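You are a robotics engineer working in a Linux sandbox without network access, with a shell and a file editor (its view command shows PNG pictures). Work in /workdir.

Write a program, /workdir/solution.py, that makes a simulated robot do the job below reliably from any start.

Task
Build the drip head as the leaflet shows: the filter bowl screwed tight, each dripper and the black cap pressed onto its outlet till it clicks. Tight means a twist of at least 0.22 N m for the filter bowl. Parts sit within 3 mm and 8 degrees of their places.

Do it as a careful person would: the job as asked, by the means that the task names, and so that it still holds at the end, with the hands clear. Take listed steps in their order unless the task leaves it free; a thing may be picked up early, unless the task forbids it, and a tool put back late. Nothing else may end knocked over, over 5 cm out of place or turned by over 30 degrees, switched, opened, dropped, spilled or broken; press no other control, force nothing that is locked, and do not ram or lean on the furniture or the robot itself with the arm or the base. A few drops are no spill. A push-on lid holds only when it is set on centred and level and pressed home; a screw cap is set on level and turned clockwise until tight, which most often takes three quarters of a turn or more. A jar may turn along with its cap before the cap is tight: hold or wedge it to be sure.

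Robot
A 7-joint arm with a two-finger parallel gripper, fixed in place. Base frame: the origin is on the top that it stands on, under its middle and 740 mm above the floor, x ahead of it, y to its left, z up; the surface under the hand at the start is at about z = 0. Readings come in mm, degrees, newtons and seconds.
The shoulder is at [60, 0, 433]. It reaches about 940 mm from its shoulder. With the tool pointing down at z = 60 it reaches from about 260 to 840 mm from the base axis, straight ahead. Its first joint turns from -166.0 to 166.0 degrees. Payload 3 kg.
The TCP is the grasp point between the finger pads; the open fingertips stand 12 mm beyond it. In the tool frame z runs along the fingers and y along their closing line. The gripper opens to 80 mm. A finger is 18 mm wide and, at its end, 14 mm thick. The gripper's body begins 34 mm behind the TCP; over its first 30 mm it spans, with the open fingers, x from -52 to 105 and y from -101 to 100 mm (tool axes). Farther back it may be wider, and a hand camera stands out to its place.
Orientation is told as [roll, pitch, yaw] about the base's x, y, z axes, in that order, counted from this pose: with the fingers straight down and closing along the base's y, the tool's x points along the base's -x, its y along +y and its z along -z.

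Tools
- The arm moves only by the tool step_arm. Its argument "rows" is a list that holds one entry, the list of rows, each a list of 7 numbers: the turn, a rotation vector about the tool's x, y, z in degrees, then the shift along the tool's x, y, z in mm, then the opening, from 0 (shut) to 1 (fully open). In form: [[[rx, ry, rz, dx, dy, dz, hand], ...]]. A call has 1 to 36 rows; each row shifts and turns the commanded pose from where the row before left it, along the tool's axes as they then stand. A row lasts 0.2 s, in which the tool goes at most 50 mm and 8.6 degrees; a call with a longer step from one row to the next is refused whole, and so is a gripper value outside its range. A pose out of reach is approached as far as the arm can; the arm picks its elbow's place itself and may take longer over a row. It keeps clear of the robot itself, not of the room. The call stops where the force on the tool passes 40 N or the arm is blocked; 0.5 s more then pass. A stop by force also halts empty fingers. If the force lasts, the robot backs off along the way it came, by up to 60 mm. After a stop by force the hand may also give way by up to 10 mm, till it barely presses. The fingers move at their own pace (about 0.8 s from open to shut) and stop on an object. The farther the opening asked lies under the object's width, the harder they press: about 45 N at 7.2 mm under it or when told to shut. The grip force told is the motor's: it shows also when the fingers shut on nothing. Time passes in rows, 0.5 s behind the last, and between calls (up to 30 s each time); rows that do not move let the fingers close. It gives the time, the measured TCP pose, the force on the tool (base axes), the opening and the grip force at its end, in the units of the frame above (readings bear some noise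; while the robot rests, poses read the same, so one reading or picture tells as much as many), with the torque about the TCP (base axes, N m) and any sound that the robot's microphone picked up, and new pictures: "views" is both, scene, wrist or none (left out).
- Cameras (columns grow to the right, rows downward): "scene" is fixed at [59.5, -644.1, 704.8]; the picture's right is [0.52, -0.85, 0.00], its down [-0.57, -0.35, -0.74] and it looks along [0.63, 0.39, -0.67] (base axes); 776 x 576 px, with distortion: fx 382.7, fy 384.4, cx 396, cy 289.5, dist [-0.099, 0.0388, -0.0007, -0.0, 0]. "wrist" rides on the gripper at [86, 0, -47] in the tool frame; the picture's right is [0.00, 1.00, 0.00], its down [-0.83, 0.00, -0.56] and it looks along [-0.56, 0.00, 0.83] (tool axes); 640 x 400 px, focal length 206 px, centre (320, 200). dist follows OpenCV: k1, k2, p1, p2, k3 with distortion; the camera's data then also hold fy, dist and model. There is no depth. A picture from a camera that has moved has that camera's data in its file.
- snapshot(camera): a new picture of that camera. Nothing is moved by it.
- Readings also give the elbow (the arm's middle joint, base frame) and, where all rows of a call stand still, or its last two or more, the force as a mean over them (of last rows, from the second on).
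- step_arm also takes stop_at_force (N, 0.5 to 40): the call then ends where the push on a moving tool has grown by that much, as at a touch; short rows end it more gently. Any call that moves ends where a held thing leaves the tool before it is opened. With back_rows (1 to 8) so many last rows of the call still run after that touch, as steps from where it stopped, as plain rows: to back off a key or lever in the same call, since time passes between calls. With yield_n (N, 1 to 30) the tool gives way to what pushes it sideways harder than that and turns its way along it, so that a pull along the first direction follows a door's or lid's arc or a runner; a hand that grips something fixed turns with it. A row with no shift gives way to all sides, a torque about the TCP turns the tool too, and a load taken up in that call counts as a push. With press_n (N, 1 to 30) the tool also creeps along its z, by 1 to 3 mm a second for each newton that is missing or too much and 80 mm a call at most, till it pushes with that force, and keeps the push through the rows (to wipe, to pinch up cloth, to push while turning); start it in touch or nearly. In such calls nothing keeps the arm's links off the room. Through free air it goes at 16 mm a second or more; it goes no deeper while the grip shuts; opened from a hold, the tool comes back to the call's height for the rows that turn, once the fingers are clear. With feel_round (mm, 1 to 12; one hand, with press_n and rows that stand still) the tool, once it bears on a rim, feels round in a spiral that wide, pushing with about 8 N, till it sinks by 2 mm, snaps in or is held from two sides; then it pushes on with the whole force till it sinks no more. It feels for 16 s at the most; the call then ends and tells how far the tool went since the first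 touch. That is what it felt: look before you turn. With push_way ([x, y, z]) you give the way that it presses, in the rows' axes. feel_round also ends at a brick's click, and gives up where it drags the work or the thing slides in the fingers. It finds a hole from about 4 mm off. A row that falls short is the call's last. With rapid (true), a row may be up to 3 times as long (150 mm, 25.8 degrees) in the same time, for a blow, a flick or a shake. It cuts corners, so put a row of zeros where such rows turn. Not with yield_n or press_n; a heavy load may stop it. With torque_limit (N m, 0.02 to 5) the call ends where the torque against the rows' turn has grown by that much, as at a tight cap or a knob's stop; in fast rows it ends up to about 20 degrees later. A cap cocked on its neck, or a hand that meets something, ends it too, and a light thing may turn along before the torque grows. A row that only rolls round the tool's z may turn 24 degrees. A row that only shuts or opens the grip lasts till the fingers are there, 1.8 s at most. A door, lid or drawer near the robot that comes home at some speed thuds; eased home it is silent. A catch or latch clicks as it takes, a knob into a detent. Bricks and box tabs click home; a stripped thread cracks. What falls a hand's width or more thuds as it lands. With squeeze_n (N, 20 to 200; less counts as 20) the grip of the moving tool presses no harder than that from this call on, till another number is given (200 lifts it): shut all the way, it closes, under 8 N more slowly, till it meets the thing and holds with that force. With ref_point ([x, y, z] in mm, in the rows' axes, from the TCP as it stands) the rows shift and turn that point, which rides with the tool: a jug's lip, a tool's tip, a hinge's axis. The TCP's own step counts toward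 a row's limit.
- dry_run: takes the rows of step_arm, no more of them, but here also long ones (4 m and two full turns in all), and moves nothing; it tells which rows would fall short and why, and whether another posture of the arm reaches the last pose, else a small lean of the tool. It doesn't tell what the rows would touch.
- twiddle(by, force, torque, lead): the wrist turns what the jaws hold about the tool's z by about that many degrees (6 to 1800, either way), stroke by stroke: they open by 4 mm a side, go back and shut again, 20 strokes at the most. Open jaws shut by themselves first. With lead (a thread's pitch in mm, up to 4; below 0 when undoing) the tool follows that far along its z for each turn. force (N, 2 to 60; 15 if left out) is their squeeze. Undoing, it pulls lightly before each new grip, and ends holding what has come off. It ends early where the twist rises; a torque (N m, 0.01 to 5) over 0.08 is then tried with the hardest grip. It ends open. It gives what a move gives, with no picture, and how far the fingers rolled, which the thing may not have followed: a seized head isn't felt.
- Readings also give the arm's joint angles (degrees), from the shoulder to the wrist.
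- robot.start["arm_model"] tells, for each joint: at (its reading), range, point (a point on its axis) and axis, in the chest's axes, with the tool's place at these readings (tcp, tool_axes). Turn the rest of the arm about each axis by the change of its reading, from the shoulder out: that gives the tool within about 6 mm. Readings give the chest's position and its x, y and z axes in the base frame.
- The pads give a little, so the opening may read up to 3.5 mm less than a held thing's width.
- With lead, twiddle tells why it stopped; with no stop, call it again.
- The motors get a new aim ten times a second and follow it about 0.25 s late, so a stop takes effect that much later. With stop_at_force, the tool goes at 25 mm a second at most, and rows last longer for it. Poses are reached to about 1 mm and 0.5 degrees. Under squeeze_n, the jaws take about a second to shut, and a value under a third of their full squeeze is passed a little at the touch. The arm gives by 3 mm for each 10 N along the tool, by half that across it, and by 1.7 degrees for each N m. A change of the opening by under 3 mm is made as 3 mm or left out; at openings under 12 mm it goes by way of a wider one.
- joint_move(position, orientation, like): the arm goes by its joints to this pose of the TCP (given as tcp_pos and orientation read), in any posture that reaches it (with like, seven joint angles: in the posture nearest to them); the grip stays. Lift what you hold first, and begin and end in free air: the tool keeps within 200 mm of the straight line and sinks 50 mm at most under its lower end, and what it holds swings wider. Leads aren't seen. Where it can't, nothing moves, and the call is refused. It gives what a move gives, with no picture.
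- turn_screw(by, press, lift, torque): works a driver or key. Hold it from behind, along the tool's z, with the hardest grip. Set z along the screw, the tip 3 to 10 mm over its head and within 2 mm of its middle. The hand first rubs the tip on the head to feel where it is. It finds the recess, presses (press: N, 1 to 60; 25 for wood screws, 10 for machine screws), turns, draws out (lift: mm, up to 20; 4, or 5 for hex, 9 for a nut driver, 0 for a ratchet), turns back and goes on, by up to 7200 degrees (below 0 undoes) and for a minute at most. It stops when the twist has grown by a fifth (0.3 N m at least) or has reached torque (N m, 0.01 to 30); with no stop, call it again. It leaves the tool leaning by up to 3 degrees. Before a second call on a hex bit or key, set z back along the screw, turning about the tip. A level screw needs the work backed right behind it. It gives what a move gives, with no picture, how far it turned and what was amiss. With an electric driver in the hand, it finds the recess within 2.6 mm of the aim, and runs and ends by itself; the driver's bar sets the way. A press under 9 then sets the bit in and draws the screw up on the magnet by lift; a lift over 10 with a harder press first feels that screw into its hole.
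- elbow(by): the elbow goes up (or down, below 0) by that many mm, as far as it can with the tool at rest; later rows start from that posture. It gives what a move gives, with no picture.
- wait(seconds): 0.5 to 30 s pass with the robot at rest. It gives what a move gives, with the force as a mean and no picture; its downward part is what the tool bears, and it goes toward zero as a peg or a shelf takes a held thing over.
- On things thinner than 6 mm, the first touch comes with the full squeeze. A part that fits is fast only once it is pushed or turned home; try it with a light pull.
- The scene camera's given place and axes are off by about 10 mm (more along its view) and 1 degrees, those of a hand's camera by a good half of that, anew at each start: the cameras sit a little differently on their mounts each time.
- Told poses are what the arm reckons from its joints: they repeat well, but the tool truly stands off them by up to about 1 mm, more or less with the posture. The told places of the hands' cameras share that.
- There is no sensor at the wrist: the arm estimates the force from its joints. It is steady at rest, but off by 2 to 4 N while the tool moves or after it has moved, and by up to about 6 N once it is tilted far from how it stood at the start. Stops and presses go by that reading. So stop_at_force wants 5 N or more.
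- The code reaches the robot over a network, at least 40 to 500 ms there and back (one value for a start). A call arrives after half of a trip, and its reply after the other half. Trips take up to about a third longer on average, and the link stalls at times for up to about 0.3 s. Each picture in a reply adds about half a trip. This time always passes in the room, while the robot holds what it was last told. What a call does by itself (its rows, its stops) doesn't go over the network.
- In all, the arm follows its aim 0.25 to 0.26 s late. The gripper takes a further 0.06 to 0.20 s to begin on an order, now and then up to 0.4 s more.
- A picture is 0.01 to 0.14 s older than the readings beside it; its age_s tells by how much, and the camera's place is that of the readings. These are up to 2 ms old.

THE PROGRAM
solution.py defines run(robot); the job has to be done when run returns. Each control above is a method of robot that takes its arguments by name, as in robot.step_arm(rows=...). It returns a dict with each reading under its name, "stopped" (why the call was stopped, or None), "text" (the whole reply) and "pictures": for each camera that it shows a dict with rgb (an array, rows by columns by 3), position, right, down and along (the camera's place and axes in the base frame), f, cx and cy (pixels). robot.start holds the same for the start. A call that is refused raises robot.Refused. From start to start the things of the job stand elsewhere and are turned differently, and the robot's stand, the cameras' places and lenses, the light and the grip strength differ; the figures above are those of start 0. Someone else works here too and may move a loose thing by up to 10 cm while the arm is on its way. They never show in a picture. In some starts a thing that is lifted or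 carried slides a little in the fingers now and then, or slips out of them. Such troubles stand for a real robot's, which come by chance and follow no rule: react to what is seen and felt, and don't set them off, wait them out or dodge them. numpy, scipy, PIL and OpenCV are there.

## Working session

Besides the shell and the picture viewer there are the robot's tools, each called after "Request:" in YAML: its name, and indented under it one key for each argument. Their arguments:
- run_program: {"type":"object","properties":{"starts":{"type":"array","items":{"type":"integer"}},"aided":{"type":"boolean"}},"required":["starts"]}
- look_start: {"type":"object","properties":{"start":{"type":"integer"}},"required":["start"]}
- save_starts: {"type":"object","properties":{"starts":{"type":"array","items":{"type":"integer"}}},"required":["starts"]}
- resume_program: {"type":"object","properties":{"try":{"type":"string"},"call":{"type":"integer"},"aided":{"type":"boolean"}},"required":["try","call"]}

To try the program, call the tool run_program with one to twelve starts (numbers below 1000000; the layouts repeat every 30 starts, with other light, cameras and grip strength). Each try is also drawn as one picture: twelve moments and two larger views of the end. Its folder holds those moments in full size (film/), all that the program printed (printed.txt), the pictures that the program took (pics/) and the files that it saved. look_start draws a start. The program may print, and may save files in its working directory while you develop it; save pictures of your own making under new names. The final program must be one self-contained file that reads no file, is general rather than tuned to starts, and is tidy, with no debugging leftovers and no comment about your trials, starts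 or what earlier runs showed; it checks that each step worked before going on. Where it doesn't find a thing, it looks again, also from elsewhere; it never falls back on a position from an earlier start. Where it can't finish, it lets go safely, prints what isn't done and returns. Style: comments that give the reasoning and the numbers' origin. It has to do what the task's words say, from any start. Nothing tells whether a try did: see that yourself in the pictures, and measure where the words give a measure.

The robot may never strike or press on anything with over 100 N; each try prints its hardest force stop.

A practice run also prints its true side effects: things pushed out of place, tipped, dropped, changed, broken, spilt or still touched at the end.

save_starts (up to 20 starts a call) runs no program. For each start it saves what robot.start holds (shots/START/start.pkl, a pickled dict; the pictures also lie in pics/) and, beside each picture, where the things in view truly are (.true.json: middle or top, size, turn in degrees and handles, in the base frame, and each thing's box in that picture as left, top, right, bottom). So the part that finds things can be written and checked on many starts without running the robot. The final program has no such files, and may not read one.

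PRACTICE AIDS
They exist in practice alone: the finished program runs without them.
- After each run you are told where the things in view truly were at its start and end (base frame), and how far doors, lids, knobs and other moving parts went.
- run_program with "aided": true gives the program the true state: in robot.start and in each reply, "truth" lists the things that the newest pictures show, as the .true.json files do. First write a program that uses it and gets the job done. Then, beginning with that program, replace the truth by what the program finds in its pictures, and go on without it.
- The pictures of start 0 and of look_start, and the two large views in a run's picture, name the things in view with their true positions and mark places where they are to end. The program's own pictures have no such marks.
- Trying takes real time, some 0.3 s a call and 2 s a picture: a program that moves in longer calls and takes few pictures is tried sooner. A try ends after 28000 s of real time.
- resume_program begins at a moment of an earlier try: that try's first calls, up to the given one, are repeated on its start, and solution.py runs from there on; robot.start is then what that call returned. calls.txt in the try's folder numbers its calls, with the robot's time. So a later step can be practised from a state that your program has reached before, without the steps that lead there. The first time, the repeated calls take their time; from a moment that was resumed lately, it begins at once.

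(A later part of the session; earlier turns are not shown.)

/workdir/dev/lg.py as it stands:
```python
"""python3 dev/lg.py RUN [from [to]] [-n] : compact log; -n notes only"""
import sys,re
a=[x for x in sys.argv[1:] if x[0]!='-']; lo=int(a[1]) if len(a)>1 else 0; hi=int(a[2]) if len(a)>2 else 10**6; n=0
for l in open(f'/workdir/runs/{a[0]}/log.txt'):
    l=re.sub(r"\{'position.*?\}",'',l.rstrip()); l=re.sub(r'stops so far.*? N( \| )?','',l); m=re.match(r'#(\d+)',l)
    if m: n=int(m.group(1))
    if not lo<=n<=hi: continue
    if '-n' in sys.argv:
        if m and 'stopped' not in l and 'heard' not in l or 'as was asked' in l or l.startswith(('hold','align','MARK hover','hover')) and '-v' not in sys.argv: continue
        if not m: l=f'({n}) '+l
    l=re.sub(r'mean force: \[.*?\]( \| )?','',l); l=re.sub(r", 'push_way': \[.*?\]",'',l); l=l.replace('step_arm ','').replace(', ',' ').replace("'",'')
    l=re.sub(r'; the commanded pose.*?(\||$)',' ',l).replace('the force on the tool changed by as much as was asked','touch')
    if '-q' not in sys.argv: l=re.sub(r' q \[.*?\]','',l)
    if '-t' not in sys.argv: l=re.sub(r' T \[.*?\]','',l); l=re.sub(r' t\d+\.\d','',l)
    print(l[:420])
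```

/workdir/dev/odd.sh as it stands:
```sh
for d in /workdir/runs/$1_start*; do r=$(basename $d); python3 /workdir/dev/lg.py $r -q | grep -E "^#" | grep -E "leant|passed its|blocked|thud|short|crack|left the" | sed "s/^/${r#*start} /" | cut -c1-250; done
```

Request:
run_program:
  starts: [83,95,96,97,98,99,100,101,102,103,104,105]

```text
start 83: the program ran to its end; ended at 841 s after 565 calls; force stops 0; side effects: none; picture: runs/056_start83/film.png
truly, at the start (base frame, mm): filter screen middle [702.0, -21.0, 31.0], turned -136.0 degrees; rubber gasket middle [775.0, -1.0, 12.0], turned 92.0 degrees; filter bowl middle [772.0, 360.0, 27.0], turned -11.0 degrees; blue dripper middle [735.0, 241.0, 10.0], turned 177.0 degrees; red dripper middle [563.0, -11.0, 10.0], turned 112.0 degrees; blanking cap middle [672.0, 304.0, 10.0], turned 19.0 degrees; yellow dripper middle [671.0, 116.0, 10.0], turned -157.0 degrees; red dripper middle [665.0, 343.0, 10.0], turned 6.0 degrees; green dripper middle [810.0, 132.0, 10.0], turned 16.0 degrees
truly, at the end (base frame, mm): rubber gasket middle [579.0, 135.0, 38.0], turned 101.0 degrees; filter bowl middle [578.0, 135.0, 75.0], turned 142.0 degrees; blue dripper middle [575.0, 210.0, 51.0], turned -156.0 degrees; red dripper middle [569.0, 362.0, 51.0], turned -136.0 degrees; blanking cap middle [572.0, 286.0, 46.0], turned 37.0 degrees; yellow dripper middle [570.0, 324.0, 51.0], turned -51.0 degrees; red dripper middle [573.0, 248.0, 51.0], turned 66.0 degrees; green dripper middle [567.0, 400.0, 51.0], turned -65.0 degrees; long axle sleeve middle [680.0, 555.0, 19.0], turned 92.0 degrees; leaflet middle [392.0, 225.0, 133.0], turned 95.0 degrees; short collar middle [677.0,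 620.0, 6.0], turned 92.0 degrees; nylon sheave middle [754.0, 573.0, 8.0], turned 92.0 degrees; short collar middle [675.0, 675.0, 6.0], turned 92.0 degrees; nylon sheave middle [751.0, 663.0, 8.0], turned 92.0 degrees; leaflet middle [347.0, 761.0, 133.0], turned 92.0 degrees; cap nut middle [751.0, 758.0, 11.0], turned 92.0 degrees
T: the blue part has moved
DONE
calls 565 clock 840.8 cpu 43

start 95: the program ran to its end; ended at 903 s after 585 calls; force stops 0; side effects: none; picture: runs/056_start95/film.png
truly, at the start (base frame, mm): filter screen middle [496.0, 364.0, 31.0], turned -54.0 degrees; rubber gasket middle [599.0, 558.0, 12.0], turned 141.0 degrees; filter bowl middle [468.0, 630.0, 27.0], turned -33.0 degrees; blue dripper middle [553.0, 514.0, 10.0], turned -36.0 degrees; red dripper middle [279.0, 703.0, 10.0], turned 80.0 degrees; blanking cap middle [240.0, 749.0, 10.0], turned -154.0 degrees; yellow dripper middle [375.0, 402.0, 10.0], turned -82.0 degrees; red dripper middle [384.0, 731.0, 10.0], turned -112.0 degrees; green dripper middle [357.0, 633.0, 10.0], turned -141.0 degrees; leaflet middle [190.0, 372.0, 133.0], turned 136.0 degrees
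truly, at the end (base frame, mm): filter bowl middle [363.0, 512.0, 75.0], turned -73.0 degrees; red dripper middle [191.0, 659.0, 51.0], turned -5.0 degrees; blanking cap middle [248.0, 610.0, 46.0], turned -105.0 degrees; yellow dripper middle [219.0, 634.0, 51.0], turned 13.0 degrees; red dripper middle [277.0, 585.0, 51.0], turned -73.0 degrees; green dripper middle [162.0, 684.0, 51.0], turned -86.0 degrees; long axle sleeve middle [126.0, 872.0, 19.0], turned 139.0 degrees; nylon sheave middle [163.0, 939.0, 8.0], turned 139.0 degrees; leaflet middle [190.0, 372.0, 133.0], turned 136.0 degrees
DONE
calls 585 clock 902.7 cpu 35

start 96: the program ran to its end; ended at 941 s after 601 calls; force stops 0; side effects: none; picture: runs/056_start96/film.png
truly, at the start (base frame, mm): filter screen middle [851.0, -104.0, 31.0], turned -59.0 degrees; rubber gasket middle [823.0, -40.0, 12.0], turned 93.0 degrees; filter bowl middle [703.0, 132.0, 27.0], turned -137.0 degrees; blue dripper middle [721.0, 250.0, 10.0], turned 121.0 degrees; red dripper middle [663.0, 378.0, 10.0], turned -44.0 degrees; blanking cap middle [743.0, 319.0, 10.0], turned 77.0 degrees; yellow dripper middle [715.0, 368.0, 10.0], turned 109.0 degrees; red dripper middle [784.0, 64.0, 10.0], turned -64.0 degrees; green dripper middle [806.0, 266.0, 10.0], turned -56.0 degrees; leaflet middle [385.0, 716.0, 133.0], turned 93.0 degrees; leaflet middle [426.0, 225.0, 133.0], turned 93.0 degrees; long axle sleeve middle [721.0, 515.0, 19.0], turned 93.0 degrees; ignition lead boot middle [179.0, 649.0, 7.0], turned 93.0 degrees; short collar middle [717.0, 580.0, 6.0], turned 93.0 degrees
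truly, at the end (base frame, mm): rubber gasket middle [626.0, 94.0, 38.0], turned 96.0 degrees; filter bowl middle [625.0, 94.0, 75.0], turned -71.0 degrees; blue dripper middle [621.0, 169.0, 51.0], turned -136.0 degrees; red dripper middle [612.0, 321.0, 51.0], turned -107.0 degrees; blanking cap middle [616.0, 245.0, 46.0], turned 80.0 degrees; yellow dripper middle [614.0, 283.0, 51.0], turned -65.0 degrees; red dripper middle [619.0, 207.0, 51.0], turned -98.0 degrees; green dripper middle [610.0, 359.0, 51.0], turned -107.0 degrees; leaflet middle [426.0, 225.0, 133.0], turned 93.0 degrees; long axle sleeve middle [721.0, 515.0, 19.0], turned 93.0 degrees; short collar middle [717.0, 580.0, 6.0], turned 93.0 degrees; nylon sheave middle [795.0, 535.0, 8.0], turned 93.0 degrees; nylon sheave middle [790.0, 625.0, 8.0], turned 93.0 degrees; leaflet middle [385.0, 716.0, 133.0], turned 93.0 degrees
DONE
calls 601 clock 940.5 cpu 38

start 97: the program ran to its end; ended at 916 s after 515 calls; force stops 0; side effects: none; picture: runs/056_start97/film.png
truly, at the start (base frame, mm): filter screen middle [588.0, -126.0, 31.0], turned 114.0 degrees; rubber gasket middle [741.0, -202.0, 12.0], turned 83.0 degrees; filter bowl middle [763.0, -27.0, 27.0], turned 145.0 degrees; blue dripper middle [746.0, 234.0, 10.0], turned -161.0 degrees; red dripper middle [591.0, -195.0, 10.0], turned 73.0 degrees; blanking cap middle [697.0, 252.0, 10.0], turned -59.0 degrees; yellow dripper middle [728.0, 299.0, 10.0], turned 97.0 degrees; red dripper middle [706.0, 91.0, 10.0], turned 29.0 degrees; green dripper middle [745.0, 146.0, 10.0], turned 55.0 degrees; leaflet middle [379.0, 120.0, 133.0], turned 84.0 degrees
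truly, at the end (base frame, mm): rubber gasket middle [570.0, -35.0, 38.0], turned 77.0 degrees; filter bowl middle [569.0, -35.0, 75.0], turned -86.0 degrees; blue dripper middle [578.0, 39.0, 51.0], turned 65.0 degrees; red dripper middle [596.0, 190.0, 51.0], turned -133.0 degrees; blanking cap middle [587.0, 114.0, 46.0], turned -66.0 degrees; yellow dripper middle [592.0, 152.0, 51.0], turned -39.0 degrees; red dripper middle [583.0, 77.0, 51.0], turned 42.0 degrees; green dripper middle [601.0, 228.0, 51.0], turned -47.0 degrees; long axle sleeve middle [738.0, 362.0, 19.0], turned 83.0 degrees; leaflet middle [379.0, 120.0, 133.0], turned 84.0 degrees; short collar middle [746.0, 427.0, 6.0], turned 83.0 degrees; nylon sheave middle [814.0, 368.0, 8.0], turned 83.0 degrees; short collar middle [752.0, 481.0, 6.0], turned 83.0 degrees; nylon sheave middle [825.0, 458.0, 8.0], turned 83.0 degrees; leaflet middle [443.0, 619.0, 133.0], turned 83.0 degrees; cap nut middle [841.0, 551.0, 11.0], turned 83.0 degrees
DONE
calls 515 clock 916.2 cpu 40

start 98: the program ran to its end; ended at 780 s after 501 calls; force stops 0; side effects: none; picture: runs/056_start98/film.png
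truly, at the start (base frame, mm): filter screen middle [559.0, 22.0, 31.0], turned -169.0 degrees; rubber gasket middle [736.0, -47.0, 12.0], turned 87.0 degrees; filter bowl middle [663.0, 137.0, 27.0], turned 0.0 degrees; blue dripper middle [759.0, 289.0, 10.0], turned 67.0 degrees; red dripper middle [587.0, -56.0, 10.0], turned -83.0 degrees; blanking cap middle [718.0, 198.0, 10.0], turned 10.0 degrees; yellow dripper middle [671.0, 239.0, 10.0], turned -179.0 degrees; red dripper middle [799.0, 72.0, 10.0], turned -177.0 degrees; green dripper middle [760.0, 123.0, 10.0], turned 24.0 degrees
truly, at the end (base frame, mm): rubber gasket middle [554.0, 108.0, 38.0], turned 84.0 degrees; filter bowl middle [553.0, 107.0, 75.0], turned -85.0 degrees; blue dripper middle [557.0, 182.0, 51.0], turned -46.0 degrees; red dripper middle [564.0, 334.0, 51.0], turned -146.0 degrees; blanking cap middle [560.0, 258.0, 46.0], turned 8.0 degrees; yellow dripper middle [562.0, 296.0, 51.0], turned 47.0 degrees; red dripper middle [558.0, 220.0, 51.0], turned -14.0 degrees; green dripper middle [566.0, 372.0, 51.0], turned 76.0 degrees; long axle sleeve middle [693.0, 516.0, 19.0], turned 87.0 degrees; short collar middle [696.0, 581.0, 6.0], turned 87.0 degrees; nylon sheave middle [768.0, 527.0, 8.0], turned 87.0 degrees; leaflet middle [371.0, 123.0, 133.0], turned 95.0 degrees; nylon sheave middle [773.0, 617.0, 8.0], turned 87.0 degrees; leaflet middle [380.0, 751.0, 133.0], turned 87.0 degrees; cap nut middle [782.0, 712.0, 11.0], turned 87.0 degrees
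DONE
calls 501 clock 780.1 cpu 34

start 99: the program ran to its end; ended at 1074 s after 588 calls; force stops 0; side effects: none; picture: runs/056_start99/film.png
truly, at the start (base frame, mm): filter screen middle [771.0, -82.0, 31.0], turned -50.0 degrees; rubber gasket middle [761.0, -144.0, 12.0], turned 86.0 degrees; filter bowl middle [646.0, -139.0, 27.0], turned -34.0 degrees; blue dripper middle [656.0, 296.0, 10.0], turned -3.0 degrees; red dripper middle [669.0, 199.0, 10.0], turned 138.0 degrees; blanking cap middle [737.0, 289.0, 10.0], turned -146.0 degrees; yellow dripper middle [638.0, 86.0, 10.0], turned 113.0 degrees; red dripper middle [723.0, -58.0, 10.0], turned -141.0 degrees; green dripper middle [707.0, 132.0, 10.0], turned -97.0 degrees; leaflet middle [405.0, 80.0, 133.0], turned 80.0 degrees; ignition lead boot middle [180.0, 192.0, 7.0], turned 86.0 degrees; ignition lead boot middle [176.0, 132.0, 7.0], turned 86.0 degrees; leaflet middle [422.0, 661.0, 133.0], turned 86.0 degrees
truly, at the end (base frame, mm): filter bowl middle [581.0, 14.0, 75.0], turned -75.0 degrees; blue dripper middle [587.0, 88.0, 51.0], turned -139.0 degrees; red dripper middle [589.0, 126.0, 51.0], turned 30.0 degrees; blanking cap middle [592.0, 164.0, 46.0], turned -149.0 degrees; yellow dripper middle [595.0, 202.0, 51.0], turned -139.0 degrees; red dripper middle [597.0, 240.0, 51.0], turned -171.0 degrees; green dripper middle [600.0, 278.0, 51.0], turned -40.0 degrees; long axle sleeve middle [730.0, 419.0, 19.0], turned 86.0 degrees; leaflet middle [405.0, 80.0, 133.0], turned 80.0 degrees; short collar middle [734.0, 484.0, 6.0], turned 86.0 degrees; nylon sheave middle [806.0, 429.0, 8.0], turned 86.0 degrees; short collar middle [738.0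, 539.0, 6.0], turned 86.0 degrees; nylon sheave middle [812.0, 519.0, 8.0], turned 86.0 degrees; leaflet middle [422.0, 661.0, 133.0], turned 86.0 degrees; cap nut middle [824.0, 613.0, 11.0], turned 86.0 degrees; cap nut middle [766.0, 647.0, 11.0], turned 86.0 degrees
T: a move ended early: the held thing left the tool
T: the blue part has moved
T: a move ended early: the held thing left the tool
DONE
calls 588 clock 1074.0 cpu 41

start 100: the program ran to its end; ended at 896 s after 587 calls; force stops 0; side effects: none; picture: runs/056_start100/film.png
truly, at the start (base frame, mm): filter screen middle [731.0, 145.0, 31.0], turned -144.0 degrees; rubber gasket middle [800.0, -46.0, 12.0], turned 92.0 degrees; filter bowl middle [514.0, -73.0, 27.0], turned -153.0 degrees; blue dripper middle [706.0, -34.0, 10.0], turned -51.0 degrees; red dripper middle [694.0, 306.0, 10.0], turned -64.0 degrees; blanking cap middle [745.0, 222.0, 10.0], turned -130.0 degrees; yellow dripper middle [657.0, 415.0, 10.0], turned 79.0 degrees; red dripper middle [692.0, 252.0, 10.0], turned 179.0 degrees; green dripper middle [833.0, 262.0, 10.0], turned -170.0 degrees; leaflet middle [449.0, 235.0, 133.0], turned 90.0 degrees
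truly, at the end (base frame, mm): rubber gasket middle [609.0, 99.0, 38.0], turned 94.0 degrees; filter bowl middle [608.0, 98.0, 75.0], turned -91.0 degrees; blue dripper middle [607.0, 173.0, 51.0], turned 52.0 degrees; red dripper middle [604.0, 325.0, 51.0], turned 65.0 degrees; blanking cap middle [605.0, 249.0, 46.0], turned -127.0 degrees; yellow dripper middle [605.0, 287.0, 51.0], turned -147.0 degrees; red dripper middle [606.0, 211.0, 51.0], turned 57.0 degrees; green dripper middle [603.0, 363.0, 51.0], turned 94.0 degrees; leaflet middle [449.0, 235.0, 133.0], turned 90.0 degrees; long axle sleeve middle [721.0, 515.0, 19.0], turned 91.0 degrees; short collar middle [719.0, 580.0, 6.0], turned 91.0 degrees; nylon sheave middle [795.0, 532.0, 8.0], turned 91.0 degrees; short collar middle [718.0, 635.0, 6.0], turned 91.0 degrees; nylon sheave middle [794.0, 622.0, 8.0], turned 91.0 degrees; leaflet middle [393.0, 730.0, 133.0], turned 91.0 degrees; cap nut middle [797.0, 717.0, 11.0], turned 91.0 degrees
T: the red part slipped out
DONE
calls 587 clock 896.4 cpu 37

start 101: the program ran to its end; ended at 947 s after 593 calls; force stops 0; side effects: none; picture: runs/056_start101/film.png
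truly, at the start (base frame, mm): filter screen middle [536.0, 386.0, 31.0], turned -178.0 degrees; rubber gasket middle [646.0, 443.0, 12.0], turned 133.0 degrees; filter bowl middle [443.0, 557.0, 27.0], turned 84.0 degrees; blue dripper middle [263.0, 683.0, 10.0], turned 4.0 degrees; red dripper middle [246.0, 741.0, 10.0], turned 83.0 degrees; blanking cap middle [313.0, 744.0, 10.0], turned 162.0 degrees; yellow dripper middle [386.0, 687.0, 10.0], turned -55.0 degrees; red dripper middle [365.0, 623.0, 10.0], turned 37.0 degrees; green dripper middle [461.0, 434.0, 10.0], turned 3.0 degrees; leaflet middle [200.0, 356.0, 133.0], turned 130.0 degrees
truly, at the end (base frame, mm): rubber gasket middle [409.0, 419.0, 38.0], turned 132.0 degrees; filter bowl middle [409.0, 418.0, 75.0], turned 115.0 degrees; blue dripper middle [357.0, 473.0, 51.0], turned -52.0 degrees; red dripper middle [253.0, 584.0, 51.0], turned 7.0 degrees; blanking cap middle [305.0, 528.0, 46.0], turned 160.0 degrees; yellow dripper middle [279.0, 556.0, 51.0], turned -6.0 degrees; red dripper middle [331.0, 501.0, 51.0], turned -12.0 degrees; green dripper middle [227.0, 611.0, 51.0], turned 173.0 degrees; long axle sleeve middle [211.0, 803.0, 19.0], turned 133.0 degrees; leaflet middle [200.0, 356.0, 133.0], turned 130.0 degrees; short collar middle [167.0, 850.0, 6.0], turned 133.0 degrees; nylon sheave middle [255.0, 865.0, 8.0], turned 133.0 degrees; short collar middle [129.0, 890.0, 6.0], turned 133.0 degrees; nylon sheave middle [194.0, 930.0, 8.0], turned 133.0 degrees; leaflet middle [-175.0, 741.0, 133.0], turned 133.0 degrees; cap nut middle [132.0, 1003.0, 11.0], turned 133.0 degrees
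DONE
calls 593 clock 946.5 cpu 39

start 102: the program ran to its end; ended at 944 s after 555 calls; force stops 1, the hardest at 40 N; side effects: none; picture: runs/056_start102/film.png
truly, at the start (base frame, mm): filter screen middle [620.0, 33.0, 31.0], turned 140.0 degrees; rubber gasket middle [748.0, -118.0, 12.0], turned 78.0 degrees; filter bowl middle [717.0, -24.0, 27.0], turned 73.0 degrees; blue dripper middle [671.0, 124.0, 10.0], turned 94.0 degrees; red dripper middle [640.0, -129.0, 10.0], turned 174.0 degrees; blanking cap middle [676.0, 172.0, 10.0], turned 32.0 degrees; yellow dripper middle [720.0, 66.0, 10.0], turned -9.0 degrees; red dripper middle [747.0, 387.0, 10.0], turned 15.0 degrees; green dripper middle [575.0, -120.0, 10.0], turned -130.0 degrees; leaflet middle [356.0, 58.0, 133.0], turned 84.0 degrees
truly, at the end (base frame, mm): rubber gasket middle [566.0, 32.0, 38.0], turned 76.0 degrees; filter bowl middle [565.0, 32.0, 75.0], turned -98.0 degrees; blue dripper middle [570.0, 107.0, 51.0], turned 65.0 degrees; red dripper middle [572.0, 145.0, 51.0], turned -144.0 degrees; blanking cap middle [574.0, 182.0, 46.0], turned 58.0 degrees; yellow dripper middle [576.0, 220.0, 51.0], turned -92.0 degrees; red dripper middle [578.0, 258.0, 51.0], turned 61.0 degrees; green dripper middle [581.0, 296.0, 51.0], turned -172.0 degrees; long axle sleeve middle [709.0, 439.0, 19.0], turned 87.0 degrees; short collar middle [713.0, 504.0, 6.0], turned 87.0 degrees; nylon sheave middle [785.0, 450.0, 8.0], turned 87.0 degrees; leaflet middle [356.0, 58.0, 133.0], turned 84.0 degrees; short collar middle [716.0, 559.0, 6.0], turned 87.0 degrees; nylon sheave middle [790.0, 539.0, 8.0], turned 87.0 degrees; leaflet middle [399.0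, 678.0, 133.0], turned 87.0 degrees; cap nut middle [801.0, 634.0, 11.0], turned 87.0 degrees
T: the black part is not in the grip
DONE
calls 555 clock 943.6 cpu 38

start 103: the program ran to its end; ended at 878 s after 598 calls; force stops 0; side effects: none; picture: runs/056_start103/film.png
truly, at the start (base frame, mm): filter screen middle [597.0, 418.0, 31.0], turned -85.0 degrees; rubber gasket middle [592.0, 514.0, 12.0], turned 137.0 degrees; filter bowl middle [508.0, 447.0, 27.0], turned 42.0 degrees; blue dripper middle [396.0, 585.0, 10.0], turned -76.0 degrees; red dripper middle [436.0, 673.0, 10.0], turned -117.0 degrees; blanking cap middle [170.0, 562.0, 10.0], turned 79.0 degrees; yellow dripper middle [322.0, 634.0, 10.0], turned 56.0 degrees; red dripper middle [282.0, 780.0, 10.0], turned -176.0 degrees; green dripper middle [553.0, 593.0, 10.0], turned 120.0 degrees; leaflet middle [129.0, 384.0, 133.0], turned 128.0 degrees
truly, at the end (base frame, mm): rubber gasket middle [356.0, 475.0, 38.0], turned 146.0 degrees; filter bowl middle [356.0, 475.0, 75.0], turned 145.0 degrees; blue dripper middle [301.0, 526.0, 51.0], turned -66.0 degrees; red dripper middle [274.0, 552.0, 51.0], turned -76.0 degrees; blanking cap middle [246.0, 578.0, 46.0], turned 36.0 degrees; yellow dripper middle [218.0, 604.0, 51.0], turned 11.0 degrees; red dripper middle [191.0, 630.0, 51.0], turned -49.0 degrees; green dripper middle [163.0, 656.0, 51.0], turned 81.0 degrees; long axle sleeve middle [136.0, 847.0, 19.0], turned 137.0 degrees; leaflet middle [129.0, 384.0, 133.0], turned 128.0 degrees; short collar middle [89.0, 891.0, 6.0], turned 137.0 degrees; nylon sheave middle [177.0, 911.0, 8.0], turned 137.0 degrees; nylon sheave middle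 [111.0, 973.0, 8.0], turned 137.0 degrees; leaflet middle [-246.0, 762.0, 133.0], turned 137.0 degrees
DONE
calls 598 clock 878.3 cpu 40

start 104: the program ran to its end; ended at 1251 s after 724 calls; force stops 1, the hardest at 40 N; side effects: none; picture: runs/056_start104/film.png
truly, at the start (base frame, mm): filter screen middle [719.0, -21.0, 31.0], turned -67.0 degrees; rubber gasket middle [777.0, -93.0, 12.0], turned 91.0 degrees; filter bowl middle [652.0, 273.0, 27.0], turned -124.0 degrees; blue dripper middle [575.0, 419.0, 10.0], turned -133.0 degrees; red dripper middle [827.0, 18.0, 10.0], turned 150.0 degrees; blanking cap middle [633.0, 177.0, 10.0], turned 1.0 degrees; yellow dripper middle [640.0, 58.0, 10.0], turned 63.0 degrees; red dripper middle [660.0, 108.0, 10.0], turned 129.0 degrees; green dripper middle [678.0, -161.0, 10.0], turned 61.0 degrees; leaflet middle [366.0, 116.0, 133.0], turned 80.0 degrees; long axle sleeve middle [694.0, 462.0, 19.0], turned 91.0 degrees; ignition lead boot middle [167.0, 185.0, 7.0], turned 91.0 degrees; short collar middle [692.0, 527.0, 6.0], turned 91.0 degrees
truly, at the end (base frame, mm): filter bowl middle [584.0, 45.0, 75.0], turned -178.0 degrees; blue dripper middle [582.0, 120.0, 51.0], turned -42.0 degrees; red dripper middle [578.0, 272.0, 51.0], turned 48.0 degrees; blanking cap middle [580.0, 196.0, 46.0], turned -43.0 degrees; yellow dripper middle [579.0, 234.0, 51.0], turned -88.0 degrees; red dripper middle [581.0, 158.0, 51.0], turned -69.0 degrees; green dripper middle [578.0, 310.0, 51.0], turned -59.0 degrees; long axle sleeve middle [694.0, 462.0, 19.0], turned 91.0 degrees; leaflet middle [366.0, 116.0, 133.0], turned 80.0 degrees; short collar middle [692.0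, 527.0, 6.0], turned 91.0 degrees; nylon sheave middle [769.0, 479.0, 8.0], turned 91.0 degrees; short collar middle [691.0, 582.0, 6.0], turned 91.0 degrees; nylon sheave middle [766.0, 569.0, 8.0], turned 91.0 degrees; leaflet middle [365.0, 675.0, 133.0], turned 91.0 degrees; cap nut middle [769.0, 664.0, 11.0], turned 91.0 degrees; cap nut middle [708.0, 693.0, 11.0], turned 91.0 degrees
T: the bowl part has moved
T: the bowl does not get tight
DONE
calls 724 clock 1250.7 cpu 41

start 105: the program ran to its end; ended at 803 s after 529 calls; force stops 0; side effects: none; picture: runs/056_start105/film.png
truly, at the start (base frame, mm): filter screen middle [718.0, 295.0, 31.0], turned 79.0 degrees; rubber gasket middle [735.0, 10.0, 12.0], turned 93.0 degrees; filter bowl middle [639.0, -33.0, 27.0], turned -179.0 degrees; blue dripper middle [732.0, 425.0, 10.0], turned 10.0 degrees; red dripper middle [683.0, 389.0, 10.0], turned 14.0 degrees; blanking cap middle [759.0, 221.0, 10.0], turned 153.0 degrees; yellow dripper middle [674.0, 257.0, 10.0], turned -98.0 degrees; red dripper middle [617.0, 227.0, 10.0], turned 7.0 degrees; green dripper middle [599.0, 463.0, 10.0], turned 34.0 degrees; leaflet middle [395.0, 169.0, 133.0], turned 93.0 degrees
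truly, at the end (base frame, mm): rubber gasket middle [537.0, 145.0, 38.0], turned 97.0 degrees; filter bowl middle [537.0, 144.0, 75.0], turned -101.0 degrees; blue dripper middle [533.0, 219.0, 51.0], turned -57.0 degrees; red dripper middle [524.0, 371.0, 51.0], turned -12.0 degrees; blanking cap middle [528.0, 295.0, 46.0], turned 156.0 degrees; yellow dripper middle [526.0, 333.0, 51.0], turned -60.0 degrees; red dripper middle [531.0, 257.0, 51.0], turned 16.0 degrees; green dripper middle [522.0, 409.0, 51.0], turned 47.0 degrees; long axle sleeve middle [633.0, 565.0, 19.0], turned 93.0 degrees; leaflet middle [395.0, 169.0, 133.0], turned 93.0 degrees; short collar middle [630.0, 630.0, 6.0], turned 93.0 degrees; nylon sheave middle [707.0, 585.0, 8.0], turned 93.0 degrees; short collar middle [626.0, 685.0, 6.0], turned 93.0 degrees; nylon sheave middle [702.0, 674.0, 8.0], turned 93.0 degrees; leaflet middle [298.0, 767.0, 133.0], turned 93.0 degrees; cap nut middle [640.0, 796.0, 11.0], turned 93.0 degrees
T: a move ended early: the held thing left the tool
DONE
calls 529 clock 802.9 cpu 35
```

```bash
cd /workdir; wc -l src/*.py; bash dev/odd.sh 056; grep -E "stroke|proud|TROUBLE|tight" runs/056_start104/log.txt | head -60
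```

```text
   192 src/a_head.py
   347 src/b_vision.py
   251 src/c_parts.py
   351 src/d_world.py
   385 src/e_plan.py
   109 src/f_arm.py
   548 src/g_job.py
  2183 total
100 #474 3  [709.5 -41.7 64.8] [0.1 37.8 59.9] F [1.3 0.2 -1.2] gap 0.0 22.4 q [4 64 0 73 -33 70 -37] stopped in row 1: the held thing left the tool 
102 #196 1 {squeeze_n: 20.0} [565.0 32.6 98.2] [0.1 -0.2 104.0] F [-2.2 0.0 -0.5] gap 50.7 9.7 q [3 33 1 132 -1 15 -100] stopped in row 1: the force on the tool passed its limit at 40 N (the readings are from after the stop) 
104 #660 21 {stop_at_force: 37.0} [577.9 271.2 50.6] [0.2 1.8 -133.7] F [-1.9 -1.9 0.9] gap 19.0 28.9 q [20 47 6 114 -13 18 -190] heard: snap | stopped in row 19: the force on the tool passed its limit at 40 N (the readings are from after the stop) 
105 #144 joint_move   [661.9 124.1 149.9] [-0.2 -0.2 179.9] F [-0.5 -0.6 0.0] gap 4.9 0.1 q [10 36 1 112 -1 32 -168] stopped: the held thing left the tool 
99 #109 joint_move   [627.2 -142.7 67.8] [0.0 -34.3 7.2] F [0.3 1.4 -2.1] gap 0.0 10.0 q [2 46 -14 113 127 20 -135] stopped: the held thing left the tool 
99 #470 joint_move   [619.4 -114.0 38.4] [19.2 -25.6 117.5] F [-1.6 -0.5 0.5] gap 0.0 19.7 q [-24 60 13 86 -7 67 -132] stopped: the held thing left the tool 
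gasket proud -0.0 -0.3
proud 0.2
TROUBLE the bowl part has moved
stroke 23 True 0.12
stroke 24 False -0.24
stroke 120 False -0.13
stroke 120 False -0.1
stroke 29 True 0.02
stroke 24 False -0.13
stroke 120 False -0.13
stroke 120 False -0.05
stroke 120 False -0.1
stroke 120 False -0.09
stroke 121 False -0.13
stroke 121 False -0.02
stroke 121 False -0.07
stroke 24 False -0.09
stroke 98 True -0.06
stroke 24 False -0.02
stroke 89 True -0.05
stroke 23 False 0.04
stroke 120 False -0.08
stroke 24 False -0.11
stroke 120 False -0.07
stroke 24 False -0.03
stroke 120 False -0.07
stroke 24 False -0.03
stroke 120 False -0.32
TROUBLE the bowl does not get tight
stroke 120 False 0.04
stroke 120 False 0.07
stroke 120 False -0.26
stroke 121 False -0.12
stroke 120 False -0.1
stroke 120 False -0.13
stroke 120 False -0.16
stroke 121 False -0.15
stroke 119 True -0.34
stroke 1 True 0.02
stroke 1 True -0.18
proud 0.3
```

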